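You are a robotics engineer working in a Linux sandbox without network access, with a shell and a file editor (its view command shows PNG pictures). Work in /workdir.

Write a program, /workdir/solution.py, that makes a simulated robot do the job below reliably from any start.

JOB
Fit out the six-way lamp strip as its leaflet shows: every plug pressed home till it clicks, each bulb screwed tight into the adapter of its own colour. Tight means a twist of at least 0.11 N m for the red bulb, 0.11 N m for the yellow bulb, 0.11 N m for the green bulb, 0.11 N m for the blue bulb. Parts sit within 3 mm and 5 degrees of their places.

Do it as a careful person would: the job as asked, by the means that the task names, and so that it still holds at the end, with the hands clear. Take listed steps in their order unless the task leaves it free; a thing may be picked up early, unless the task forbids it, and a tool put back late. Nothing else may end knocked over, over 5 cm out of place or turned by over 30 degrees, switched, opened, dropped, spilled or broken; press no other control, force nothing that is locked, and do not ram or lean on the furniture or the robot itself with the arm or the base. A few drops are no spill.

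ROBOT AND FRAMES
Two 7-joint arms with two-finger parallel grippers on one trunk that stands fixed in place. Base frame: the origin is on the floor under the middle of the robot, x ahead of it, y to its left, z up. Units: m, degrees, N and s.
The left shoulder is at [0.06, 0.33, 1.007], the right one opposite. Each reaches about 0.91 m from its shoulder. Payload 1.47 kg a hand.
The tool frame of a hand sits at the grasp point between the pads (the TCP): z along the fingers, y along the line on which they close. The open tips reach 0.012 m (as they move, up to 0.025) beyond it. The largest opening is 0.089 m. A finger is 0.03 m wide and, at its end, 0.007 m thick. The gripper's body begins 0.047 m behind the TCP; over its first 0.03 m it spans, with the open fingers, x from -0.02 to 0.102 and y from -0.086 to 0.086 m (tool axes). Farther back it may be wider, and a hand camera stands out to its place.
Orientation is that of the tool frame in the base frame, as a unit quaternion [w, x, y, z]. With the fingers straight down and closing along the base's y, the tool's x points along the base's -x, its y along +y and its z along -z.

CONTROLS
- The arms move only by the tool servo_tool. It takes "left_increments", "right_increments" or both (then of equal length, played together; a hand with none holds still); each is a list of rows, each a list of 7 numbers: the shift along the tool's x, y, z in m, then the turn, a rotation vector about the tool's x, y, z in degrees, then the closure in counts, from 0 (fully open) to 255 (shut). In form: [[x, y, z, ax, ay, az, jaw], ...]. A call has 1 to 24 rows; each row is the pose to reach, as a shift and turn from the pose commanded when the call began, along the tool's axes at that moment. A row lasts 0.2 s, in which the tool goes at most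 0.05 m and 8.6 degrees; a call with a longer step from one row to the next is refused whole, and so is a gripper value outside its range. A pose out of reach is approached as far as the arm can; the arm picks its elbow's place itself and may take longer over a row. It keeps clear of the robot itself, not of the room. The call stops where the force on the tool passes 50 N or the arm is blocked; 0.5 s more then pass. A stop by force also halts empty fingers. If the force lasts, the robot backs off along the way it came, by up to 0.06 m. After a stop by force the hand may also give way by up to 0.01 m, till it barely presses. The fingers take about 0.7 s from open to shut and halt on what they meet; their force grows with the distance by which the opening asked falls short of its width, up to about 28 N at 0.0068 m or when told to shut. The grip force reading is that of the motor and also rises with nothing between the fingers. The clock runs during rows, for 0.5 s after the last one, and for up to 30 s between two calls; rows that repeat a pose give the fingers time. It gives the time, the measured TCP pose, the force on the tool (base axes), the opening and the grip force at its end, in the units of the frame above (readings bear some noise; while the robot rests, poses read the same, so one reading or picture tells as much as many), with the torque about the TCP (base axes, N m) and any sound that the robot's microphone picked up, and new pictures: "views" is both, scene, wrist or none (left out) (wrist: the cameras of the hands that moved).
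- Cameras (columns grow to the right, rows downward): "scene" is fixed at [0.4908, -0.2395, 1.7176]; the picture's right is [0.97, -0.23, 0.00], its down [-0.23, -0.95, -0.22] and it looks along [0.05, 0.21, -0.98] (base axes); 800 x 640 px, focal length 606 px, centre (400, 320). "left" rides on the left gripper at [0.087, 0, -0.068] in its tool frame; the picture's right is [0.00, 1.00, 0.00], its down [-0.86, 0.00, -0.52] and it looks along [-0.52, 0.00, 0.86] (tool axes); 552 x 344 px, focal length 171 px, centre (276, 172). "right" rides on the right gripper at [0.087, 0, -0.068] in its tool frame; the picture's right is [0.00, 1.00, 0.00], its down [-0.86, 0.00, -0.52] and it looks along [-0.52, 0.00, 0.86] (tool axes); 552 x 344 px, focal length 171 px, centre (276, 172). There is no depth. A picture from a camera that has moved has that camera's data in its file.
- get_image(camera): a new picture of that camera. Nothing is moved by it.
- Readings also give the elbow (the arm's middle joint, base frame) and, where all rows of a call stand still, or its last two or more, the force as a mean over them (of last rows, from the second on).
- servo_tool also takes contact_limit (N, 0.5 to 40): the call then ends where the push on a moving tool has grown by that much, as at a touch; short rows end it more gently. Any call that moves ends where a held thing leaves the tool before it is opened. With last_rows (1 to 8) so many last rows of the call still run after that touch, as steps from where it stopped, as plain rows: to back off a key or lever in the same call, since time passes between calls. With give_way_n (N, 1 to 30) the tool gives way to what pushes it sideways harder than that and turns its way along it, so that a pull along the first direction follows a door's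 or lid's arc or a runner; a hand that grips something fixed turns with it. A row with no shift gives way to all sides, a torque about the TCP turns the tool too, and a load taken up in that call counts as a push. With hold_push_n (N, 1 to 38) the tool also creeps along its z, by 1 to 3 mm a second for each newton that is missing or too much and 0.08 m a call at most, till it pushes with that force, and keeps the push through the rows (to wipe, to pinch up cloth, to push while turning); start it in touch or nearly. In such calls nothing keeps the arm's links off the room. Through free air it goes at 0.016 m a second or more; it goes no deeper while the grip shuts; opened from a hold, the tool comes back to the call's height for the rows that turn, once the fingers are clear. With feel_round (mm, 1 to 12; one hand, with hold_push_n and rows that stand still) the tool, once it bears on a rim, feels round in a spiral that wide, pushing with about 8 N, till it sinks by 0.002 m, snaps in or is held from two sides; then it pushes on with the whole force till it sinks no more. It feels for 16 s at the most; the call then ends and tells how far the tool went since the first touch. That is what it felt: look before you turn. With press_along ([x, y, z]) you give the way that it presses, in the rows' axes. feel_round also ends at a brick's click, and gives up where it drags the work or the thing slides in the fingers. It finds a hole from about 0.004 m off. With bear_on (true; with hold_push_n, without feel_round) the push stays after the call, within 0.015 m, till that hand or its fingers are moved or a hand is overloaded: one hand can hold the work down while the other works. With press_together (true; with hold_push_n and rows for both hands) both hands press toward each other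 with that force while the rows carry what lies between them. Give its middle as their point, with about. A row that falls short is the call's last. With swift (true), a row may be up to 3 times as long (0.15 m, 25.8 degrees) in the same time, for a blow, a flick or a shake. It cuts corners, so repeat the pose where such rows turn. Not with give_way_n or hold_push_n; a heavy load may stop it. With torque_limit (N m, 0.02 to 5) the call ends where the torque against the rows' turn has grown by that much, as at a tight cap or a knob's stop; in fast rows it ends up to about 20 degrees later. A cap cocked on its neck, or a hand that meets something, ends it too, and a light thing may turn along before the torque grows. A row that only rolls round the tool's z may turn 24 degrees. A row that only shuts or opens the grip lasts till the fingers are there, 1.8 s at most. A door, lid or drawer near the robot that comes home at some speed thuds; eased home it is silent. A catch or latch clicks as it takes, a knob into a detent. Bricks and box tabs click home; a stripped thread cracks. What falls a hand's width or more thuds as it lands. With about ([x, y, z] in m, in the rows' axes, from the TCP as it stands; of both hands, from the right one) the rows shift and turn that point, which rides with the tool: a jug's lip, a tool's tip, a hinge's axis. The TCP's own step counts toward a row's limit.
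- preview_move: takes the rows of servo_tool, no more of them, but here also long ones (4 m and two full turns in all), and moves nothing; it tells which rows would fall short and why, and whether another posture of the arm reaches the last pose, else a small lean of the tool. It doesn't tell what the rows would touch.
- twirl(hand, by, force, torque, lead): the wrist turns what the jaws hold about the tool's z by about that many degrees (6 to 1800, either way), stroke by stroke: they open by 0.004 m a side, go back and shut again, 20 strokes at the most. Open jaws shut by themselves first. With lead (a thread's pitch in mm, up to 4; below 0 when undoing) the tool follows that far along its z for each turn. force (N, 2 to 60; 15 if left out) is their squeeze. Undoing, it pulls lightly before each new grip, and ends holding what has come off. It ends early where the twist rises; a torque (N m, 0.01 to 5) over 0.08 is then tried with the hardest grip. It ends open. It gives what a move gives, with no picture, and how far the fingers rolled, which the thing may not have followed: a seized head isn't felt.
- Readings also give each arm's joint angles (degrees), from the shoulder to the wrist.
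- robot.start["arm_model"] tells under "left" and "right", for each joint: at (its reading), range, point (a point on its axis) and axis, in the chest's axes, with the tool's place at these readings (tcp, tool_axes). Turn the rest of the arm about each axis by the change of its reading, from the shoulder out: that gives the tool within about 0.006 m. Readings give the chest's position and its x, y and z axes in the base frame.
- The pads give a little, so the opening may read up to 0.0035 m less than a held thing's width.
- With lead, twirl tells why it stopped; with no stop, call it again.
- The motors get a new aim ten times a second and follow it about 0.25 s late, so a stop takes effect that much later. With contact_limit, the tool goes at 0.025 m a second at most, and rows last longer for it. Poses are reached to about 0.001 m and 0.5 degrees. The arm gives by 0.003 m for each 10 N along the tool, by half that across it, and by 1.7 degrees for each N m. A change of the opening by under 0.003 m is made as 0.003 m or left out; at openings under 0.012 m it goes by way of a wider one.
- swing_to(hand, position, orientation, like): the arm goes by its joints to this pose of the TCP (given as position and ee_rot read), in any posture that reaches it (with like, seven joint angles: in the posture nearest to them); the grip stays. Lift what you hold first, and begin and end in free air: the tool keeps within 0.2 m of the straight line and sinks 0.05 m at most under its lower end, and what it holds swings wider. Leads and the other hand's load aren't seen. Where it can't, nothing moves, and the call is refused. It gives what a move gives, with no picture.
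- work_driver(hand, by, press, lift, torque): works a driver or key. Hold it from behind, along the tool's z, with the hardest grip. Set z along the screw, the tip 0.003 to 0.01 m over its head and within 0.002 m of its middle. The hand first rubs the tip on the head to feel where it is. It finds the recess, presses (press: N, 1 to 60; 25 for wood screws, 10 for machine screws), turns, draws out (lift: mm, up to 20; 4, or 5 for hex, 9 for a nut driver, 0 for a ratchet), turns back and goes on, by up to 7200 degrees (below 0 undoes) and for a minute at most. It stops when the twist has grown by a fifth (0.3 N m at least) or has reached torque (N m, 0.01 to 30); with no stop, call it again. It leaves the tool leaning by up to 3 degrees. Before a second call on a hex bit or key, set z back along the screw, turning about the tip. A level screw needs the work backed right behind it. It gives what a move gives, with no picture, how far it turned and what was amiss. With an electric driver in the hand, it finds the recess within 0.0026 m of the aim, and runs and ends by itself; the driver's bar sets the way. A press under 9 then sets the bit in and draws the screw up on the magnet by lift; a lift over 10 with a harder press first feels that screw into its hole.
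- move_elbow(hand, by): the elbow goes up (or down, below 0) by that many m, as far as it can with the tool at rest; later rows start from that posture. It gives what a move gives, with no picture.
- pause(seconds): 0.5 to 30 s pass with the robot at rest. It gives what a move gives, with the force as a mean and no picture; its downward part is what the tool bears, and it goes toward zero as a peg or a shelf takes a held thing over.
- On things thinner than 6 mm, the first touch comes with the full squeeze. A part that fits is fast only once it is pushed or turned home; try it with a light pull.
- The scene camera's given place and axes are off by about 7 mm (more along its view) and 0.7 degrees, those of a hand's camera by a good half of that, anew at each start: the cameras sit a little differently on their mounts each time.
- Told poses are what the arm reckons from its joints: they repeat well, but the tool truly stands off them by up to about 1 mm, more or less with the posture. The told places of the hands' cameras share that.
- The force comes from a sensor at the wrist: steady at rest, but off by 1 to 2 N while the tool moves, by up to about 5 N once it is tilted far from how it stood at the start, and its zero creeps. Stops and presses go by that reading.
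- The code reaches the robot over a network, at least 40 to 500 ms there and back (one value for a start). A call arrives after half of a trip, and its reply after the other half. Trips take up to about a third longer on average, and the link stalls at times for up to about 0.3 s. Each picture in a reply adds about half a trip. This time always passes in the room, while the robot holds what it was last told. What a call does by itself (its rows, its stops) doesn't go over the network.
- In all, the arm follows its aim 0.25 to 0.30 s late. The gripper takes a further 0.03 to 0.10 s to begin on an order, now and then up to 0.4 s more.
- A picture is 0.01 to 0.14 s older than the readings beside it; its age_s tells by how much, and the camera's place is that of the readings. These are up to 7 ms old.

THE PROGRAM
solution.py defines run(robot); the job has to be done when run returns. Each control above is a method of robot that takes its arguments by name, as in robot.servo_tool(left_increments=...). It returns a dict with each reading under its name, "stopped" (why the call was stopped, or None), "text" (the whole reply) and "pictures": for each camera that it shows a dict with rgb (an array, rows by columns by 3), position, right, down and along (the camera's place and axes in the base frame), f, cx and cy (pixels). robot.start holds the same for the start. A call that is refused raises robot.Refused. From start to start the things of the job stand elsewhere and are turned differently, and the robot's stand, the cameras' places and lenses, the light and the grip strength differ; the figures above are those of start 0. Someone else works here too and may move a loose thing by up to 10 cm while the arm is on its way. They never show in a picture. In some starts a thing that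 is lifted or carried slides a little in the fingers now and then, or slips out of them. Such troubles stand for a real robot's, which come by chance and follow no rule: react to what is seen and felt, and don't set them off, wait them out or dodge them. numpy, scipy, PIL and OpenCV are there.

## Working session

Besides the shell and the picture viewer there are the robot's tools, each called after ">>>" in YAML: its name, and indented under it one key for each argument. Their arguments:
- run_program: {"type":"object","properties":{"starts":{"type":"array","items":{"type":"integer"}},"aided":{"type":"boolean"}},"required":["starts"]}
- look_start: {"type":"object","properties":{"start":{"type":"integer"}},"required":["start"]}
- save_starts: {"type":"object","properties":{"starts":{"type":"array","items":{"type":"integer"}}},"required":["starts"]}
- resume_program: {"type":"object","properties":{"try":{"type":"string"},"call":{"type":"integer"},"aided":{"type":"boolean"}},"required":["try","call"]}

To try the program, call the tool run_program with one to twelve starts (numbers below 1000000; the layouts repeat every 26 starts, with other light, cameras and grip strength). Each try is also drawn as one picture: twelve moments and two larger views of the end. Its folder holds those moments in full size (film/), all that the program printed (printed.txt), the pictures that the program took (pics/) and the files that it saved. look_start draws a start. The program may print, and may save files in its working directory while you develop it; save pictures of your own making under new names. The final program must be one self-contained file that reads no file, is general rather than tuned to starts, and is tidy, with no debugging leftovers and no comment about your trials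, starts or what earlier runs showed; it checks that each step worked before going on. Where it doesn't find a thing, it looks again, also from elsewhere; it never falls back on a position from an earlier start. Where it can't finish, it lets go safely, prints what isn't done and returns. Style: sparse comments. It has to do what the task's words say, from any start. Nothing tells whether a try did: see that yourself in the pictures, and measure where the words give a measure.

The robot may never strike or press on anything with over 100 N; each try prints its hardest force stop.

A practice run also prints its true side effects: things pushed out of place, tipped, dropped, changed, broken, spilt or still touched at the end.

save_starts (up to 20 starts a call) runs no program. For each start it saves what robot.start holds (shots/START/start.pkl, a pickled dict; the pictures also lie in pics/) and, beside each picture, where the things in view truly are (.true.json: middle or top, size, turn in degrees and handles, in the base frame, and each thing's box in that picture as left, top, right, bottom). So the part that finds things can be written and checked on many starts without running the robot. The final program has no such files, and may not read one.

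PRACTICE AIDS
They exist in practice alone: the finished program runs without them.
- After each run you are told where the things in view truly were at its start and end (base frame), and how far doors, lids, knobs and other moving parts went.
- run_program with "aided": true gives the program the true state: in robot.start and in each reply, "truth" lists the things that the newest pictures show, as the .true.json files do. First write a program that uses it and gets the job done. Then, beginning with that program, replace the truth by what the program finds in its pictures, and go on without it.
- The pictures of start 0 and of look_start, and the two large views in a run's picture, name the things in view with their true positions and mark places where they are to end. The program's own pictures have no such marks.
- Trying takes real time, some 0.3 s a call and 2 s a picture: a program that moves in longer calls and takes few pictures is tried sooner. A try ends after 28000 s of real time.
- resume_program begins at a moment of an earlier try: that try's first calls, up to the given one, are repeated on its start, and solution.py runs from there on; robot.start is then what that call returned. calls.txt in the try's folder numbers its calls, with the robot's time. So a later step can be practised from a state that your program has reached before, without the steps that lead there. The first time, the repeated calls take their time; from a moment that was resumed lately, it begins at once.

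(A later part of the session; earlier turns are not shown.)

>>> run_program:
  starts: [253,254,255,256,257,258,259,260,261,262,263,264]

```text
start 253: the program ran to its end; ended at 1570 s after 747 calls; force stops 0; side effects: none; picture: runs/056_start253/film.png
truly, at the start (base frame, m): dome night light middle [0.417, 0.211, 0.753], turned -160.0 degrees; dome night light middle [0.331, 0.199, 0.754], turned 127.0 degrees; red bulb adapter middle [0.298, 0.025, 0.75], turned -71.0 degrees; yellow bulb adapter middle [0.584, 0.067, 0.756], turned -163.0 degrees; green bulb adapter middle [0.625, 0.002, 0.75], turned 133.0 degrees; blue bulb adapter middle [0.6, -0.212, 0.75], turned 41.0 degrees; red bulb middle [0.685, -0.134, 0.749], turned -122.0 degrees; yellow bulb middle [0.43, -0.114, 0.749], turned -103.0 degrees; green bulb middle [0.381, 0.036, 0.772], turned -45.0 degrees; blue bulb middle [0.438, 0.092, 0.772], turned -19.0 degrees; stand post middle [0.714, -0.219, 0.8], turned -45.0 degrees; lamp strip leaflet middle [0.711, 0.273, 0.863], turned -44.0 degrees; stopper rod middle [0.755, -0.178, 0.806], turned -45.0 degrees; bean hopper middle [0.806, -0.127, 0.778], turned -45.0 degrees; spacer sleeve middle [0.728, -0.325, 0.745], turned -45.0 degrees
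truly, at the end (base frame, m): dome night light middle [0.666, 0.063, 0.781], turned 180.0 degrees; dome night light middle [0.53, 0.199, 0.781], turned 0.0 degrees; red bulb adapter middle [0.485, 0.244, 0.785], turned 180.0 degrees; yellow bulb adapter middle [0.576, 0.153, 0.785], turned -180.0 degrees; green bulb adapter middle [0.621, 0.108, 0.785], turned 180.0 degrees; blue bulb adapter middle [0.711, 0.017, 0.785], turned 180.0 degrees; red bulb middle [0.485, 0.244, 0.841], turned -146.0 degrees; yellow bulb middle [0.577, 0.153, 0.841], turned -81.0 degrees; green bulb middle [0.621, 0.108, 0.841], turned -22.0 degrees; blue bulb middle [0.711, 0.017, 0.841], turned -55.0 degrees
no way to bring the night light to its place
the red bulb is not where it was
no way to bring the green adapter to its place
The lamp strip is fitted out.

start 254: the program ran to its end; ended at 1442 s after 619 calls; force stops 0; side effects: none; picture: runs/056_start254/film.png
truly, at the start (base frame, m): dome night light middle [0.444, 0.075, 0.753], turned -107.0 degrees; dome night light middle [0.521, 0.027, 0.753], turned 166.0 degrees; red bulb adapter middle [0.474, -0.21, 0.75], turned 103.0 degrees; yellow bulb adapter middle [0.636, -0.396, 0.75], turned -155.0 degrees; green bulb adapter middle [0.545, -0.308, 0.75], turned -180.0 degrees; blue bulb adapter middle [0.775, -0.226, 0.75], turned -36.0 degrees; red bulb middle [0.702, -0.137, 0.749], turned -45.0 degrees; yellow bulb middle [0.573, -0.017, 0.749], turned 92.0 degrees; green bulb middle [0.393, -0.124, 0.749], turned -50.0 degrees; blue bulb middle [0.705, -0.299, 0.749], turned 56.0 degrees; stand post middle [0.785, -0.361, 0.8], turned -45.0 degrees; lamp strip leaflet middle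 [0.786, 0.078, 0.863], turned -44.0 degrees; stopper rod middle [0.826, -0.32, 0.806], turned -45.0 degrees; spacer sleeve middle [0.799, -0.467, 0.745], turned -45.0 degrees; bean hopper middle [0.877, -0.269, 0.778], turned -45.0 degrees
truly, at the end (base frame, m): dome night light middle [0.601, 0.057, 0.781], turned -180.0 degrees; dome night light middle [0.736, -0.079, 0.781], turned 180.0 degrees; red bulb adapter middle [0.556, 0.102, 0.785], turned 180.0 degrees; yellow bulb adapter middle [0.646, 0.012, 0.785], turned 180.0 degrees; green bulb adapter middle [0.692, -0.033, 0.785], turned 0.0 degrees; blue bulb adapter middle [0.782, -0.124, 0.785], turned 180.0 degrees; red bulb middle [0.556, 0.102, 0.841], turned -64.0 degrees; yellow bulb middle [0.646, 0.012, 0.841], turned -165.0 degrees; green bulb middle [0.692, -0.034, 0.841], turned -145.0 degrees; blue bulb middle [0.782, -0.124, 0.841], turned -84.0 degrees
The lamp strip is fitted out.

start 255: the program ran to its end; ended at 1342 s after 600 calls; force stops 0; side effects: none; picture: runs/056_start255/film.png
truly, at the start (base frame, m): dome night light middle [0.528, 0.108, 0.753], turned 101.0 degrees; dome night light middle [0.366, 0.159, 0.753], turned 102.0 degrees; red bulb adapter middle [0.667, -0.066, 0.75], turned -128.0 degrees; yellow bulb adapter middle [0.424, 0.178, 0.751], turned -138.0 degrees; green bulb adapter middle [0.649, -0.224, 0.75], turned -161.0 degrees; blue bulb adapter middle [0.599, -0.182, 0.777], turned -45.0 degrees; red bulb middle [0.538, -0.121, 0.772], turned -45.0 degrees; yellow bulb middle [0.38, -0.058, 0.749], turned -45.0 degrees; green bulb middle [0.305, 0.036, 0.749], turned 150.0 degrees; blue bulb middle [0.739, -0.154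, 0.749], turned 158.0 degrees; stand post middle [0.75, -0.255, 0.8], turned -45.0 degrees; stopper rod middle [0.791, -0.214, 0.806], turned -45.0 degrees
truly, at the end (base frame, m): dome night light middle [0.565, 0.163, 0.781], turned 0.0 degrees; dome night light middle [0.701, 0.028, 0.781], turned -180.0 degrees; red bulb adapter middle [0.521, 0.208, 0.785], turned -180.0 degrees; yellow bulb adapter middle [0.611, 0.118, 0.785], turned 180.0 degrees; green bulb adapter middle [0.656, 0.073, 0.785], turned 180.0 degrees; blue bulb adapter middle [0.747, -0.018, 0.785], turned 0.0 degrees; red bulb middle [0.521, 0.208, 0.841], turned -5.0 degrees; yellow bulb middle [0.612, 0.118, 0.841], turned -138.0 degrees; green bulb middle [0.656, 0.072, 0.841], turned -129.0 degrees; blue bulb middle [0.747, -0.017, 0.841], turned 175.0 degrees
the blue bulb is not where it was
The lamp strip is fitted out.

start 256: the program ran to its end; ended at 1351 s after 647 calls; force stops 0; side effects: none; picture: runs/056_start256/film.png
truly, at the start (base frame, m): dome night light middle [0.495, 0.02, 0.773], turned -90.0 degrees; dome night light middle [0.41, 0.18, 0.754], turned 160.0 degrees; red bulb adapter middle [0.644, 0.029, 0.75], turned -140.0 degrees; yellow bulb adapter middle [0.632, -0.18, 0.75], turned 143.0 degrees; green bulb adapter middle [0.628, -0.105, 0.75], turned 173.0 degrees; blue bulb adapter middle [0.456, -0.277, 0.75], turned -63.0 degrees; red bulb middle [0.495, -0.066, 0.772], turned -90.0 degrees; yellow bulb middle [0.52, 0.251, 0.749], turned 22.0 degrees; green bulb middle [0.631, -0.029, 0.749], turned -160.0 degrees; blue bulb middle [0.55, -0.234, 0.749], turned 64.0 degrees; stand post middle [0.55, -0.31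, 0.8], turned -90.0 degrees; stopper rod middle [0.608, -0.31, 0.806], turned -90.0 degrees; spacer sleeve middle [0.485, -0.395, 0.745], turned -90.0 degrees; bean hopper middle [0.68, -0.31, 0.778], turned -90.0 degrees; clamp knob middle [0.48, -0.485, 0.741], turned -90.0 degrees; swing arm middle [0.56, -0.487, 0.741], turned -96.0 degrees
truly, at the end (base frame, m): dome night light middle [0.715, 0.116, 0.781], turned -45.0 degrees; dome night light middle [0.715, -0.076, 0.781], turned 135.0 degrees; red bulb adapter middle [0.715, 0.181, 0.785], turned -45.0 degrees; yellow bulb adapter middle [0.715, 0.053, 0.785], turned 135.0 degrees; green bulb adapter middle [0.715, -0.012, 0.785], turned 135.0 degrees; blue bulb adapter middle [0.715, -0.14, 0.785], turned -45.0 degrees; red bulb middle [0.714, 0.182, 0.841], turned -52.0 degrees; yellow bulb middle [0.714, 0.054, 0.841], turned 109.0 degrees; green bulb middle [0.715, -0.012, 0.841], turned 139.0 degrees; blue bulb middle [0.714, -0.139, 0.841], turned -152.0 degrees
the blue bulb is not where it was
The lamp strip is fitted out.

start 257: the program ran to its end; ended at 1337 s after 637 calls; force stops 0; side effects: none; picture: runs/056_start257/film.png
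truly, at the start (base frame, m): dome night light middle [0.238, -0.315, 0.753], turned 176.0 degrees; dome night light middle [0.424, -0.072, 0.753], turned 169.0 degrees; red bulb adapter middle [0.285, -0.04, 0.75], turned 5.0 degrees; yellow bulb adapter middle [0.444, -0.269, 0.75], turned 55.0 degrees; green bulb adapter middle [0.432, -0.38, 0.751], turned 175.0 degrees; blue bulb adapter middle [0.229, -0.438, 0.75], turned 18.0 degrees; red bulb middle [0.207, -0.23, 0.747], turned 139.0 degrees; yellow bulb middle [0.457, -0.186, 0.752], turned 54.0 degrees; green bulb middle [0.236, -0.156, 0.749], turned 131.0 degrees; blue bulb middle [0.311, -0.536, 0.749], turned 136.0 degrees; stopper rod middle [0.408, -0.61, 0.806], turned -90.0 degrees; stand post middle [0.35, -0.61, 0.8], turned -90.0 degrees; bean hopper middle [0.48, -0.61, 0.778], turned -90.0 degrees; lamp strip leaflet middle [0.676, -0.353, 0.863], turned -90.0 degrees; spacer sleeve middle [0.285, -0.695, 0.745], turned -90.0 degrees
truly, at the end (base frame, m): dome night light middle [0.515, -0.376, 0.781], turned -45.0 degrees; dome night light middle [0.515, -0.184, 0.781], turned -45.0 degrees; red bulb adapter middle [0.516, -0.12, 0.785], turned 135.0 degrees; yellow bulb adapter middle [0.515, -0.248, 0.785], turned 135.0 degrees; green bulb adapter middle [0.516, -0.312, 0.785], turned -45.0 degrees; blue bulb adapter middle [0.516, -0.44, 0.785], turned -45.0 degrees; red bulb middle [0.516, -0.12, 0.841], turned 116.0 degrees; yellow bulb middle [0.515, -0.248, 0.841], turned 173.0 degrees; green bulb middle [0.517, -0.313, 0.841], turned -113.0 degrees; blue bulb middle [0.516, -0.44, 0.841], turned 140.0 degrees; spacer sleeve middle [0.285, -0.695, 0.745], turned -90.0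 degrees; stand post middle [0.35, -0.61, 0.8], turned -90.0 degrees; clamp knob middle [0.28, -0.785, 0.741], turned -90.0 degrees
The lamp strip is fitted out.

start 258: the program ran to its end; ended at 1519 s after 671 calls; force stops 0; side effects: none; picture: runs/056_start258/film.png
truly, at the start (base frame, m): dome night light middle [0.612, 0.013, 0.754], turned -110.0 degrees; dome night light middle [0.335, -0.011, 0.753], turned 68.0 degrees; red bulb adapter middle [0.263, 0.07, 0.75], turned -78.0 degrees; yellow bulb adapter middle [0.451, -0.12, 0.75], turned -58.0 degrees; green bulb adapter middle [0.651, -0.049, 0.75], turned -148.0 degrees; blue bulb adapter middle [0.648, -0.246, 0.75], turned -136.0 degrees; red bulb middle [0.679, -0.128, 0.749], turned -142.0 degrees; yellow bulb middle [0.455, 0.182, 0.752], turned 74.0 degrees; green bulb middle [0.381, 0.036, 0.772], turned -45.0 degrees; blue bulb middle [0.54, 0.07, 0.749], turned -103.0 degrees; lamp strip leaflet middle [0.735, 0.22, 0.863], turned -42.0 degrees
truly, at the end (base frame, m): dome night light middle [0.665, 0.063, 0.781], turned 180.0 degrees; dome night light middle [0.529, 0.199, 0.781], turned -180.0 degrees; red bulb adapter middle [0.485, 0.244, 0.785], turned 0.0 degrees; yellow bulb adapter middle [0.575, 0.154, 0.785], turned 0.0 degrees; green bulb adapter middle [0.621, 0.108, 0.785], turned 180.0 degrees; blue bulb adapter middle [0.71, 0.018, 0.785], turned 0.0 degrees; red bulb middle [0.484, 0.244, 0.841], turned -131.0 degrees; yellow bulb middle [0.575, 0.154, 0.841], turned -80.0 degrees; green bulb middle [0.62, 0.109, 0.841], turned -21.0 degrees; blue bulb middle [0.71, 0.018, 0.841], turned 165.0 degrees
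The lamp strip is fitted out.

start 259: the program ran to its end; ended at 1382 s after 642 calls; force stops 0; side effects: none; picture: runs/056_start259/film.png
truly, at the start (base frame, m): dome night light middle [0.477, 0.011, 0.773], turned -45.0 degrees; dome night light middle [0.319, 0.047, 0.754], turned -144.0 degrees; red bulb adapter middle [0.64, 0.047, 0.75], turned -124.0 degrees; yellow bulb adapter middle [0.585, -0.174, 0.75], turned -53.0 degrees; green bulb adapter middle [0.613, 0.018, 0.777], turned -156.0 degrees; blue bulb adapter middle [0.71, -0.034, 0.75], turned -69.0 degrees; red bulb middle [0.574, 0.126, 0.749], turned -87.0 degrees; yellow bulb middle [0.46, 0.208, 0.749], turned -137.0 degrees; green bulb middle [0.456, -0.062, 0.749], turned -84.0 degrees; blue bulb middle [0.684, -0.16, 0.749], turned -116.0 degrees; lamp strip leaflet middle [0.74, 0.261, 0.863], turned -45.0 degrees; stand post middle [0.75, -0.184, 0.8], turned -45.0 degrees; stopper rod middle [0.791, -0.143, 0.806], turned -45.0 degrees
truly, at the end (base frame, m): dome night light middle [0.565, 0.234, 0.781], turned 0.0 degrees; dome night light middle [0.701, 0.098, 0.781], turned -180.0 degrees; red bulb adapter middle [0.52, 0.279, 0.785], turned 180.0 degrees; yellow bulb adapter middle [0.611, 0.189, 0.785], turned 180.0 degrees; green bulb adapter middle [0.656, 0.144, 0.785], turned 180.0 degrees; blue bulb adapter middle [0.746, 0.053, 0.785], turned 0.0 degrees; red bulb middle [0.52, 0.28, 0.841], turned -48.0 degrees; yellow bulb middle [0.611, 0.189, 0.841], turned -152.0 degrees; green bulb middle [0.656, 0.144, 0.841], turned -95.0 degrees; blue bulb middle [0.746, 0.053, 0.841], turned -156.0 degrees
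The lamp strip is fitted out.

start 260: the program ran to its end; ended at 1187 s after 559 calls; force stops 0; side effects: none; picture: runs/056_start260/film.png
truly, at the start (base frame, m): dome night light middle [0.647, -0.169, 0.753], turned 40.0 degrees; dome night light middle [0.364, 0.224, 0.753], turned -158.0 degrees; red bulb adapter middle [0.521, 0.11, 0.75], turned 142.0 degrees; yellow bulb adapter middle [0.499, 0.032, 0.777], turned -45.0 degrees; green bulb adapter middle [0.682, -0.123, 0.75], turned -34.0 degrees; blue bulb adapter middle [0.555, -0.209, 0.75], turned -49.0 degrees; red bulb middle [0.484, -0.158, 0.749], turned -105.0 degrees; yellow bulb middle [0.478, 0.146, 0.753], turned -142.0 degrees; green bulb middle [0.355, -0.014, 0.749], turned -14.0 degrees; blue bulb middle [0.597, 0.022, 0.749], turned 145.0 degrees; lamp strip leaflet middle [0.71, 0.263, 0.863], turned -45.0 degrees; stand post middle [0.714, -0.219, 0.8], turned -45.0 degrees; stopper rod middle [0.755, -0.178, 0.806], turned -45.0 degrees; spacer sleeve middle [0.728, -0.325, 0.745], turned -45.0 degrees
truly, at the end (base frame, m): dome night light middle [0.665, 0.063, 0.781], turned 180.0 degrees; dome night light middle [0.529, 0.199, 0.781], turned -180.0 degrees; red bulb adapter middle [0.485, 0.244, 0.785], turned 180.0 degrees; yellow bulb adapter middle [0.576, 0.154, 0.785], turned 0.0 degrees; green bulb adapter middle [0.621, 0.108, 0.785], turned 180.0 degrees; blue bulb adapter middle [0.711, 0.018, 0.785], turned 180.0 degrees; red bulb middle [0.484, 0.244, 0.841], turned -105.0 degrees; yellow bulb middle [0.576, 0.154, 0.841], turned -111.0 degrees; green bulb middle [0.621, 0.109, 0.841], turned -86.0 degrees; blue bulb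 middle [0.711, 0.018, 0.841], turned -144.0 degrees
The lamp strip is fitted out.

start 261: the program ran to its end; ended at 1422 s after 652 calls; force stops 0; side effects: none; picture: runs/056_start261/film.png
truly, at the start (base frame, m): dome night light middle [0.485, -0.192, 0.753], turned -155.0 degrees; dome night light middle [0.28, -0.469, 0.753], turned -46.0 degrees; red bulb adapter middle [0.345, -0.158, 0.777], turned -90.0 degrees; yellow bulb adapter middle [0.277, -0.172, 0.75], turned 85.0 degrees; green bulb adapter middle [0.482, -0.455, 0.751], turned -173.0 degrees; blue bulb adapter middle [0.328, -0.569, 0.75], turned -167.0 degrees; red bulb middle [0.291, -0.387, 0.749], turned 129.0 degrees; yellow bulb middle [0.491, -0.339, 0.749], turned 51.0 degrees; green bulb middle [0.261, -0.309, 0.749], turned -152.0 degrees; blue bulb middle [0.425, -0.576, 0.749], turned -53.0 degrees; stopper rod middle [0.458, -0.66, 0.806], turned -90.0 degrees; stand post middle [0.4, -0.66, 0.8], turned -90.0 degrees; bean hopper middle [0.53, -0.66, 0.778], turned -90.0 degrees; spacer sleeve middle [0.335, -0.745, 0.745], turned -90.0 degrees; lamp strip leaflet middle [0.721, -0.31, 0.863], turned -89.0 degrees
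truly, at the end (base frame, m): dome night light middle [0.565, -0.426, 0.781], turned -45.0 degrees; dome night light middle [0.565, -0.235, 0.781], turned -45.0 degrees; red bulb adapter middle [0.565, -0.17, 0.785], turned -45.0 degrees; yellow bulb adapter middle [0.566, -0.299, 0.785], turned 135.0 degrees; green bulb adapter middle [0.566, -0.362, 0.785], turned -45.0 degrees; blue bulb adapter middle [0.565, -0.49, 0.785], turned 135.0 degrees; red bulb middle [0.566, -0.17, 0.841], turned 179.0 degrees; yellow bulb middle [0.566, -0.299, 0.841], turned -78.0 degrees; green bulb middle [0.566, -0.362, 0.841], turned 66.0 degrees; blue bulb middle [0.565, -0.49, 0.841], turned -109.0 degrees; spacer sleeve middle [0.335, -0.745, 0.745], turned -90.0 degrees
The lamp strip is fitted out.

start 262: the program ran to its end; ended at 1597 s after 697 calls; force stops 0; side effects: none; picture: runs/056_start262/film.png
truly, at the start (base frame, m): dome night light middle [0.417, -0.094, 0.754], turned -166.0 degrees; dome night light middle [0.423, 0.197, 0.752], turned -43.0 degrees; red bulb adapter middle [0.238, 0.08, 0.75], turned -89.0 degrees; yellow bulb adapter middle [0.694, -0.158, 0.75], turned -95.0 degrees; green bulb adapter middle [0.636, -0.013, 0.752], turned 135.0 degrees; blue bulb adapter middle [0.471, -0.147, 0.75], turned 99.0 degrees; red bulb middle [0.6, -0.222, 0.749], turned -139.0 degrees; yellow bulb middle [0.498, 0.11, 0.749], turned -49.0 degrees; green bulb middle [0.381, 0.036, 0.772], turned -45.0 degrees; blue bulb middle [0.594, 0.033, 0.749], turned 58.0 degrees; stand post middle [0.714, -0.219, 0.8], turned -45.0 degrees; stopper rod middle [0.755, -0.178, 0.806], turned -45.0 degrees; spacer sleeve middle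 [0.728, -0.325, 0.745], turned -45.0 degrees
truly, at the end (base frame, m): dome night light middle [0.53, 0.199, 0.781], turned 180.0 degrees; dome night light middle [0.665, 0.063, 0.781], turned -180.0 degrees; red bulb adapter middle [0.485, 0.244, 0.785], turned 0.0 degrees; yellow bulb adapter middle [0.575, 0.154, 0.785], turned 0.0 degrees; green bulb adapter middle [0.62, 0.108, 0.785], turned -180.0 degrees; blue bulb adapter middle [0.71, 0.018, 0.785], turned 180.0 degrees; red bulb middle [0.485, 0.244, 0.841], turned -157.0 degrees; yellow bulb middle [0.575, 0.154, 0.841], turned -108.0 degrees; green bulb middle [0.62, 0.109, 0.841], turned -20.0 degrees; blue bulb middle [0.71, 0.018, 0.841], turned -84.0 degrees
the night light does not go in
The lamp strip is fitted out.

start 263: the program ran to its end; ended at 1226 s after 635 calls; force stops 0; side effects: none; picture: runs/056_start263/film.png
truly, at the start (base frame, m): dome night light middle [0.761, -0.198, 0.753], turned 78.0 degrees; dome night light middle [0.443, 0.081, 0.753], turned -135.0 degrees; red bulb adapter middle [0.337, -0.008, 0.75], turned 55.0 degrees; yellow bulb adapter middle [0.569, -0.11, 0.777], turned -45.0 degrees; green bulb adapter middle [0.646, -0.087, 0.75], turned -42.0 degrees; blue bulb adapter middle [0.411, -0.152, 0.75], turned -62.0 degrees; red bulb middle [0.696, -0.353, 0.749], turned 172.0 degrees; yellow bulb middle [0.572, -0.01, 0.749], turned -114.0 degrees; green bulb middle [0.452, -0.105, 0.772], turned -45.0 degrees; blue bulb middle [0.588, -0.331, 0.749], turned -96.0 degrees
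truly, at the end (base frame, m): dome night light middle [0.736, -0.079, 0.781], turned -180.0 degrees; dome night light middle [0.601, 0.057, 0.781], turned -180.0 degrees; red bulb adapter middle [0.555, 0.103, 0.785], turned 180.0 degrees; yellow bulb adapter middle [0.646, 0.012, 0.785], turned 0.0 degrees; green bulb adapter middle [0.691, -0.033, 0.785], turned 0.0 degrees; blue bulb adapter middle [0.782, -0.124, 0.785], turned -180.0 degrees; red bulb middle [0.555, 0.103, 0.841], turned 138.0 degrees; yellow bulb middle [0.646, 0.012, 0.841], turned -84.0 degrees; green bulb middle [0.691, -0.034, 0.841], turned -15.0 degrees; blue bulb middle [0.781, -0.123, 0.841], turned 93.0 degrees
the blue bulb is not where it was
The lamp strip is fitted out.

start 264: the program ran to its end; ended at 595 s after 280 calls; force stops 0; side effects: ls night1 on the floor; picture: runs/056_start264/film.png
truly, at the start (base frame, m): dome night light middle [0.522, -0.168, 0.754], turned -106.0 degrees; dome night light middle [0.36, 0.225, 0.753], turned -151.0 degrees; red bulb adapter middle [0.356, 0.132, 0.777], turned -45.0 degrees; yellow bulb adapter middle [0.319, 0.065, 0.75], turned -103.0 degrees; green bulb adapter middle [0.715, -0.04, 0.75], turned -139.0 degrees; blue bulb adapter middle [0.657, -0.17, 0.75], turned 48.0 degrees; red bulb middle [0.519, 0.187, 0.752], turned 39.0 degrees; yellow bulb middle [0.558, 0.115, 0.749], turned 147.0 degrees; green bulb middle [0.405, -0.019, 0.749], turned 176.0 degrees; blue bulb middle [0.655, 0.013, 0.749], turned -130.0 degrees; stand post middle [0.75, -0.184, 0.8], turned -45.0 degrees; lamp strip leaflet middle [0.812, 0.237, 0.863], turned -43.0 degrees; stopper rod middle [0.791, -0.143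, 0.806], turned -45.0 degrees
truly, at the end (base frame, m): dome night light middle [0.565, 0.234, 0.781], turned -180.0 degrees; dome night light middle [-0.001, 0.655, 0.024], turned 49.0 degrees; red bulb adapter middle [0.356, 0.132, 0.777], turned -45.0 degrees; yellow bulb adapter middle [0.319, 0.065, 0.75], turned -103.0 degrees; green bulb adapter middle [0.715, -0.04, 0.75], turned -139.0 degrees; blue bulb adapter middle [0.657, -0.17, 0.75], turned 48.0 degrees; red bulb middle [0.519, 0.187, 0.752], turned 39.0 degrees; yellow bulb middle [0.558, 0.115, 0.749], turned 147.0 degrees; green bulb middle [0.416, 0.073, 0.772], turned -121.0 degrees; blue bulb middle [0.604, -0.08, 0.773], turned -126.0 degrees
the night light slipped from the fingers
the night light is not where it was
not found: night light
the night light is not where it was
the night light is not where it was
the night light is not where it was
the night light is not where it was
the night light is not where it was
the night light is not where it was
the night light is not where it was
Not done: night light, red adapter, yellow adapter, green adapter, blue adapter, red bulb, yellow bulb, green bulb, blue bulb
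```

```bash
cd /workdir; ./lg.sh runs/056_start264 | head -80; cat lf.sh; cat src/i_handling.py
```

```text
## runs/056_start264
10 17 plan stand_up 0 green bulb left c2.88 sl82 ro-20 op57 0.4s
14 43 NOTE pick green bulb left c2.69 sl82 d6 op57 ->23
28 68 NOTE boxed ['green adapter', 'blue bulb'] 14s
28 68 plan lay_down 0 blue bulb left c4.01 sl-78 ro10 op57 5.6s
33 94 NOTE pick blue bulb left c3.96 sl-78 d0 op57 ->14
46 120 NOTE boxed [] 8s
46 120 plan stand_up 0 night light right c1.99 sl74 ro0 op59 4.9s
58 151 NOTE pick night light right c1.36 sl74 d11 op59 ->19
75 181 plan plug_in 30 night light left c1.48 sl0 ro0 op59 4.0s
75 181 NOTE pick night light left c1.48 sl0 d6 op59 ->31
     93 222.6 l servo 8 ('hold_push_n', 26) g 46.8 F [-4.0, 1.6, 23.5]  heard: snap
96 227 plan stand_up 0 night light left c4.23 sl82 ro20 op59 2.8s
100 234 NOTE pick night light left c4.29 sl74 d3 op59 ->19
     108 254.1 l servo 1 g 0.0 F [-0.2, -0.2, -0.1]  heard: thud, thud
108 254 SETBACK the night light slipped from the fingers
111 258   found night light MISSING
114 266   found night light MISSING
116 268   found night light MISSING
121 278 plan plug_in 30 night light left c2.71 sl0 ro-0 op59 3.8s
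128 294   found night light MISSING
128 294 SETBACK the night light is not where it was
131 298   found night light MISSING
134 307   found night light MISSING
136 309   found night light MISSING
141 318   found night light MISSING
146 328   found night light MISSING
149 333   found night light MISSING
151 340   found night light MISSING
153 343   found night light MISSING
157 350 plan plug_in 30 night light left c1.86 sl0 ro0 op59 2.5s
164 364   found night light MISSING
164 364 SETBACK the night light is not where it was
167 369   found night light MISSING
170 378   found night light MISSING
172 380   found night light MISSING
176 388 plan plug_in 30 night light left c2.11 sl0 ro0 op59 2.0s
183 402   found night light MISSING
183 402 SETBACK the night light is not where it was
186 407   found night light MISSING
189 415   found night light MISSING
191 417   found night light MISSING
195 425 plan plug_in 30 night light left c3.16 sl12 ro0 op59 2.6s
202 440   found night light MISSING
202 440 SETBACK the night light is not where it was
205 444   found night light MISSING
208 451   found night light MISSING
210 454   found night light MISSING
214 462 plan plug_in 30 night light left c3.72 sl12 ro-0 op59 3.0s
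221 477   found night light MISSING
221 477 SETBACK the night light is not where it was
224 482   found night light MISSING
227 490   found night light MISSING
229 493   found night light MISSING
233 500 plan plug_in 30 night light left c4.02 sl12 ro0 op59 2.9s
240 516   found night light MISSING
240 516 SETBACK the night light is not where it was
243 520   found night light MISSING
246 528   found night light MISSING
248 530   found night light MISSING
252 537 plan plug_in 30 night light left c3.74 sl12 ro0 op59 2.6s
259 552   found night light MISSING
259 552 SETBACK the night light is not where it was
262 556   found night light MISSING
265 564   found night light MISSING
267 567   found night light MISSING
271 574 plan plug_in 30 night light left c4.85 sl24 ro-0 op59 2.8s
278 591   found night light MISSING
278 591 SETBACK the night light is not where it was
#!/bin/bash
# full log from call $2 (to $3)
sed -E 's/the commanded pose.*//; s/stopped in row/STOP/; s/ \((left|right) hand\)//; s/the torque grew by the amount asked/torque/; s/\(.(contact_limit|hold_push_n|torque_limit|feel_round)., ([0-9.]+)\)/\1=\2/g; s/contact_limit/cl/; s/hold_push_n/push/; s/torque_limit/tl/; s/^ +//; s/, /,/g; s/  +/ /g' runs/$1/log.txt | awk -v a=${2:-0} -v b=${3:-99999} '$1>=a && $1<=b' | cut -c1-${W:-170}
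# ---------------------------------------------------------------- handling

# The twist to aim for and the least to accept; both leave room for the sensor's noise above the 0.11 N m asked.
TIGHT, TIGHT_ENOUGH = 0.15, 0.13


def hole_goal(cell, part):
    sites = [cell.bench.rack @ Pose(p - (0 if part.shape.pins else HOLE_DEPTH) * EZ) for p in HOLES]
    free = [s for s in sites if clearance(s.p + np.outer([0.02, 0.045], EZ), 0.026, cell.others(part), 0.01) > 0
            and not (part.pose and np.linalg.norm(s.p - part.pose.p) < 0.008)]
    return Goal(free, side_holds(part, TOP_SLANTS if part.pose and part.upright else SIDE_SLANTS),
                PIN_LENGTH if part.shape.pins else HOLE_DEPTH)


def mouth_goal(cell, part):
    holds = side_holds(part, TOP_SLANTS if part.upright else STEM_SLANTS)
    return Goal([cell.adapter(part).mouth()], holds, THREAD_DEPTH)


def socket_goal(cell, part):
    homes = [cell.bench.strip @ level(*(SOCKETS[k] - SOCKET_DEPTH * EZ), SOCKET_TURN) for k in part.sockets]
    free = [h for h in homes if all(np.linalg.norm(h.p - p.pose.p) > 0.025 for p in cell.others(part))]
    return Goal(free, side_holds(part, TOP_SLANTS), PIN_LENGTH + SOCKET_DEPTH - 0.005, keyed=True, sweep=30)


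def rest_goal(cell, part, others=None):
    """The roomiest places to lay a part down on the rack, away from its holes."""
    shape, rack = part.shape, cell.bench.rack
    others = cell.others(part) if others is None else others
    sites = [laid(part, rack.at([x + way * (shape.grip - (shape.top + shape.foot) / 2), y, shape.radius]),
                  bearing(way * rack.R[:, 0])).pose
             for x, y, way in product((-0.156, 0, 0.156), (-0.03 if shape.pins else -0.012, 0.03), (1, -1))]
    axis = np.outer(np.linspace(shape.foot + 0.01, shape.top - 0.01, 4), EZ)
    room = clearance(np.array([site.at(axis) for site in sites]), shape.radius, others, 0.03)
    return Goal([site for site, r in zip(sites, room) if r > max(0.008, room.max() - 0.006)],
                [*side_holds(part, ANY_SLANTS, ANY_DEPTHS), *end_holds(part)], 0.014)


def freeing_goal(cell, part):
    """As rest_goal, held squarely and near the foot, so that the plug comes up level even if its pins drag."""
    return Goal(rest_goal(cell, part).sites, side_holds(part, (90, -90), heights=[0.028]), 0.014)


def holding(hand):
    return -0.006 < hand.gap - hand.load.width < 0.003


def centred(load):
    """The load once the jaws have drawn it to their middle."""
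    shape, pose = load.shape, load.pose
    if load.endwise:
        return load.moved(pose.shifted(-load.span.mean() * EY))
    centre = load.centre * [1, 0, 1]
    axis = unit(centre - pose.p if load.kind == "bulb" else pose.z * [1, 0, 1])
    return load.moved(along(centre - shape.grip * axis, axis, pose.R[:, 0]))


def secure(hand):
    """Whether the pads still bear on the load's full width."""
    x, _, z = hand.load.pose.at(np.outer(np.linspace(*hand.load.shape.waist, 20), EZ)).T
    return ((np.abs(x) < 0.013) & (z < tip_reach(hand.gap) + 0.001)).mean() > 0.12


def grasp(cell, plan):
    """Shut the fingers on the part where it is. Gives the arm's drift there."""
    hand, part = plan.hand, plan.part
    planned = part.moved(part.pose)
    cell.take_turn(hand)
    hand.set_gap(plan.opening)
    cell.go(hand, plan.posture)
    view = cell.look(hand)
    cell.review(part)
    swivel = Rotation.align_vectors([part.pose.z], [planned.pose.z])[0].as_matrix()
    tool = Pose(part.centre + swivel @ (plan.tool.p - planned.centre), swivel @ plan.tool.R)
    if np.linalg.norm(tool.p - plan.tool.p) > 0.012:
        raise Setback(f"the {part.name} has moved")
    aim = view.drift.inverse() @ tool
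    hand.move(aim @ Pose(-APPROACH * EZ))
    hand.follow([aim @ Pose(-back * EZ) for back in np.linspace(APPROACH - 0.004, 0, 11)] + [aim], contact_limit=6)
    if np.linalg.norm(hand.pose.p - aim.p) < 0.004:
        hand.set_gap(0)
    hand.load = centred(part.moved((view.drift @ hand.pose).inverse() @ part.pose))
    if hand.jaw < 255 or not holding(hand):
        hand.load = None
        hand.set_gap(plan.opening)
        hand.move(hand.aim @ Pose(-APPROACH * EZ), 0.01)
        raise Setback(f"the fingers did not get hold of the {part.name}")
    hand.part, part.pose, cell.views = part, None, []
    return view.drift


def pick(cell, plan):
    hand, name = plan.hand, plan.part.name
    # A standing part may be caught in a thread or a socket, and must then not be pulled at.
    care = {"contact_limit": 7} if plan.part.upright else {}
    grasp(cell, plan)
    lifted = hand.aim.shifted(LIFT * EZ)
    if not any(hand.move(lifted, 0.002, **care) for _ in range(4)):
        put_down_here(cell, hand)
        raise Setback(f"something holds the {name} down")
    plan.part.turned, plan.part.stuck = 0.0, False
    check_load(cell, hand)
    if not (plan.goal.lying or secure(hand)):
        put_down_here(cell, hand)
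        raise Setback(f"the {name} was sliding out of the fingers")


def check_load(cell, hand):
    """Measure how the part sits in the hand. Gives the arm's drift."""
    if not holding(hand):
        raise Setback(f"the {hand.load.name} slipped from the fingers")
    view = cell.look(hand)
    if hand.load.endwise:
        return view.drift
    seen = fit_load(view, hand.load)
    # Seen from its top, a plug's depth and lean show less exactly than they are known from the grasp.
    slack = 0.004 if seen.shape.pins and hand.load.pose.z[2] < -0.75 else 0
    if seen.score > 0.35 and np.linalg.norm(seen.tip - hand.load.tip) > slack:
        hand.load.pose = seen.pose
    return view.drift


def bring(cell, hand, goal):
    """Bring the load above one of the goal's sites. Gives the pose it is to have there."""
    solids = cell.obstacles()
    seats = [s for s in goal.seats(hand.load, solids) if not goal.keyed or s.roll % 180 == 0]
    seats = within_reach(hand, seats, 30)
    if seats:
        q, cost = hand.chain.postures([goal.station(s) for s in seats], hand.q, solids)
        cost += effort(hand.q, q) + np.array([[s.cost + np.linalg.norm(s.tool.p - hand.pose.p)] for s in seats])
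        for i, k in zip(*np.unravel_index(np.argsort(cost, axis=None)[:5], cost.shape)):
            if np.isfinite(cost[i, k]):
                with suppress(NoWay):
                    cell.go(hand, q[i, k])
                    return seats[i].pose
    raise NoWay(f"no way to bring the {hand.load.name} to its place")


def carry(cell, hand, goal):
    """As bring, but again if the load shifts on the way. Also gives the arm's drift at the site."""
    for _ in range(3):
        before = hand.load.moved(hand.load.pose)
        pose, drift = bring(cell, hand, goal), check_load(cell, hand)
        slide = np.linalg.norm(before.centre - hand.load.centre)
        if angle_between(before.pose.z, hand.load.pose.z) < 8 and slide < 0.007:
            return pose, drift
    raise Setback(f"the {hand.load.name} keeps sliding in the fingers")


def lower(hand, seat, gently_at, last=-0.004):
    """Go down to the seat until something is felt, slowly near the given heights. Gives the height left."""
    hand.ease()
    height, poses = (hand.aim.p - seat.p)[2], []
    while not poses or height > last and len(poses) < 24:
        above = min([height - h - 0.0035 for h in gently_at if h - 0.004 < height] + [1])
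        height -= np.clip(above, 0.0012, 0.005)
        poses.append(seat.shifted(height * EZ))
    hand.follow(poses, contact_limit=3)
    return (hand.pose.p - seat.p)[2]


def let_go(cell, hand, pose):
    shape = hand.load.shape
    hand.set_gap(loose_gap(hand.load))
    hand.part.pose, hand.part, hand.load, cell.views = pose, None, None, []
    hand.rise(shape.top - shape.grip + 0.028)


def put_down_here(cell, hand):
    hand.part.inspected = False
    low = hand.aim.shifted((cell.bench.table + hand.load.shape.radius - hand.aim.at(hand.load.centre)[2]) * EZ)
    for _ in range(3):
        if lower(hand, low, []) < 0 or hand.readings["stopped"]:
            break
    let_go(cell, hand, hand.pose @ hand.load.pose)


def lay_down(cell, hand, goal):
    pose, drift = carry(cell, hand, goal)
    hand.part.rests, hand.part.inspected = hand.part.rests + 1, False
    lower(hand, drift.inverse() @ pose @ hand.load.pose.inverse(), [0], -0.006)
    let_go(cell, hand, pose)


def probes(load, pose, seat, heights):
    """Shifts at which to try a hole, in mm. heights: how high the tries so far have stopped."""
    side = seat.R[:, 1]
    outward = unit(np.cross(side, EZ))
    if load.shape.pins:
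        yield from [k * 2.4 * pose.R[:, 0] for k in (0, 1, -1, 2, -2)] + [k * outward for k in (4, -4, 7, -7)]
        return
    yield from (0 * side, 4 * outward, -4 * outward, 3 * side, -3 * side)
    # A bulb's tapered foot sinks the deeper the nearer it is to the hole's middle.
    yield 0.65 * ((heights[2] - heights[1]) * outward + (heights[4] - heights[3]) * side) / MM
    yield from (9 * outward, -9 * outward)


def set_in(cell, hand, goal):
    """Stand the load in a hole, trying beside it where its foot catches on the rim. Gives its pose there."""
    pose, drift = carry(cell, hand, goal)
    seat, heights = drift.inverse() @ pose @ hand.load.pose.inverse(), []
    for shift in probes(hand.load, pose, seat, heights):
        heights.append(lower(hand, seat.shifted(shift * MM), [goal.depth, 0]))
        felt = hand.readings["stopped"] or hand.load.shape.pins
        if felt and heights[-1] < 0.45 * goal.depth:
            return pose
        hand.rise(max(0.004, seat.p[2] + goal.depth + 0.003 - hand.pose.p[2]))
        if not felt:
            break
    hand.rise(0.01)
    raise Setback(f"the {hand.load.name} does not go in")


def stand_up(cell, hand, goal):
    let_go(cell, hand, set_in(cell, hand, goal))


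def find_holes(hand, home):
    """Twist the plug on the socket's floor, at one spot after another, until its pins drop in."""
    def height():
        return (hand.pose @ hand.load.pose).p[2] - home.p[2]

    # Under the push the arm gives outward, so the spots are centred a little toward the shoulder.
    inward = unit((hand.chain.shoulder - home.p) * [1, 1, 0]) * MM
    ring = [inward + 3 * turn(EZ, by) @ inward for by in (60, -60, 180, 0, 120, -120)]
    for shift in (inward, *ring):
        seat = home.shifted(shift) @ level(0, 0, 0, 20) @ hand.load.pose.inverse()
        hand.move(seat.shifted((PIN_LENGTH + 0.005) * EZ))
        floor = lower(hand, seat, [PIN_LENGTH, PIN_LENGTH - 0.004], PIN_LENGTH - 0.008)
        for limit in (0.06, 0.08, 0.1):
            angles = np.arange(0, max(41 - clockwise(seat, hand.pose), 3), 2)[:24]
            free = hand.press(5, angles, torque_limit=limit, give_way_n=2)
            if not free or height() < floor - 0.0025:
                hand.press(9, [-2, -4, -6, -6, -6, -6], torque_limit=0.1, give_way_n=2)
                if height() < floor - 0.0035 or height() < PIN_LENGTH - 0.0045:
                    return True
            if free:
                break
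        hand.rise(PIN_LENGTH + 0.005 - height())
    return False


def plug_in(cell, hand, goal):
    part = hand.part
    for _ in range(4):
        pose, drift = carry(cell, hand, goal)
        if find_holes(hand, drift.inverse() @ pose):
            break
        # The pins may be turned otherwise than thought; four such steps cover every way.
        hand.load.pose = hand.load.pose @ level(0, 0, 0, 45)
    else:
        raise Setback(f"the pins of the {part.name} do not find their holes")
    caught = hand.pose.p[2]
    for force in (26, 32, 38):
        hand.press(force, np.clip(-15 * hand.twist(), -5, 5) * np.minimum(np.arange(1, 9) / 2, 1), give_way_n=3)
        if hand.heard("snap"):
            let_go(cell, hand, pose)
            return cell.fitted.append(part)
        if caught - hand.pose.p[2] < 0.008:
            break
    hand.rise(goal.depth + HOVER)
    raise Setback(f"the {part.name} did not click")


class Turner:
    """Turns a standing bulb stroke by stroke. What the wrist reads at no twist changes as the hand
    goes round, so that reading is noted whenever the jaws are open."""

    def __init__(self, hand, sweep):
        self.hand, self.sweep, self.middle = hand, sweep, hand.pose
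        self.centre = self.middle.at(hand.load.centre)
        self.idle = [(0.0, hand.twist())]

    @property
    def angle(self):
        return clockwise(self.middle, self.hand.pose)

    def zero(self, angles):
        noted, twists = np.transpose(self.idle)
        known = heading(noted) + EZ
        return (heading(angles) + EZ) @ np.linalg.solve(known.T @ known + 0.003 * np.eye(3), known.T @ twists)

    def twist(self):
        return self.hand.twist() - self.zero(self.angle)

    def release(self):
        """Open the jaws. Gives the twist that they bore."""
        held = self.hand.twist()
        self.hand.set_gap(loose_gap(self.hand.load))
        self.idle.append((self.angle, self.hand.twist()))
        return held - (self.hand.twist() + self.zero(self.angle)) / 2

    def go_round(self, angle, sunk):
        self.hand.move((about(self.centre, EZ, -angle) @ self.middle).shifted(-sunk * EZ))
        self.idle.append((self.angle, self.hand.twist()))

    def run_down(self, push):
        """Turn to the end of the stroke. False if the bulb resists before."""
        for _ in range(6):
            left = self.sweep - self.angle
            if left < 3:
                break
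            angles = np.linspace(0, left, 1 + int(np.ceil(left / 6.5)))[1:]
            wander = self.zero(self.angle + angles) - self.zero(self.angle)
            count = max(2, np.cumprod(np.abs(wander) < 0.04).sum())
            limit = 0.06 + max(wander[:count].max(), 0)
            if not self.hand.press(push, angles[:count], torque_limit=limit, give_way_n=2) or self.twist() > 0.06:
                return False
        return True

    def tighten(self):
        """Turn on in small steps until the twist is there. False if the bulb still runs freely."""
        step = 2
        while self.angle < self.sweep and self.twist() < TIGHT:
            poses = [about(self.centre, EZ, -step * t) @ self.hand.aim for t in (0.5, 1, 1, 1)]
            if not self.hand.follow(poses) or self.angle > 36 - self.sweep and self.twist() < 0.04:
                break
            step = np.clip(80 * (TIGHT - self.twist()) + 0.8, 1, 6)
        return self.twist() > 0.04


def screw_in(cell, plan):
    hand, part, sweep = plan.hand, plan.part, plan.goal.sweep
    drift = grasp(cell, plan)
    stand = along(hand.pose.at(hand.load.centre) - part.shape.grip * EZ, EZ)
    hand.load.pose = hand.pose.inverse() @ stand
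    turner, at_first, resists, twist = Turner(hand, sweep), part.turned, False, 0

    def sunk():
        return THREAD_LEAD * max(min(part.turned, THREAD_TURN) - at_first, 0) / 360

    try:
        turner.release()
        turner.go_round(sweep, 0)
        for _ in range(2 * THREAD_TURN // sweep):
            turner.go_round(-sweep, sunk())
            hand.set_gap(0)
            if not holding(hand):
                break
            resists = turner.tighten() if resists else not turner.run_down(3 + 3 * min(part.tries, 2))
            part.turned += turner.angle + sweep
            twist = turner.release()
            if twist > TIGHT_ENOUGH or part.turned > 1.5 * THREAD_TURN:
                break
    finally:
        let_go(cell, hand, drift @ stand.shifted(-sunk() * EZ))
    if twist <= TIGHT_ENOUGH:
        raise Setback(f"the {part.name} does not get tight")
    if part.turned < 0.8 * THREAD_TURN and not part.stuck:
        part.stuck = True
        raise Setback(f"the {part.name} got stiff too early")
    cell.fitted.append(part)


def unload(cell, hand):
    """Put down what the hand still holds: in a hole, on the rack, or else where it is."""
    for goal, action in ((hole_goal, stand_up), (rest_goal, lay_down)):
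        if hand.load and holding(hand):
            with suppress(Setback):
                action(cell, hand, goal(cell, hand.part))
    if hand.load and hand.gap > 0.003:
        put_down_here(cell, hand)
    elif hand.load:
        hand.rise(0.04)
    hand.part = hand.load = None
```

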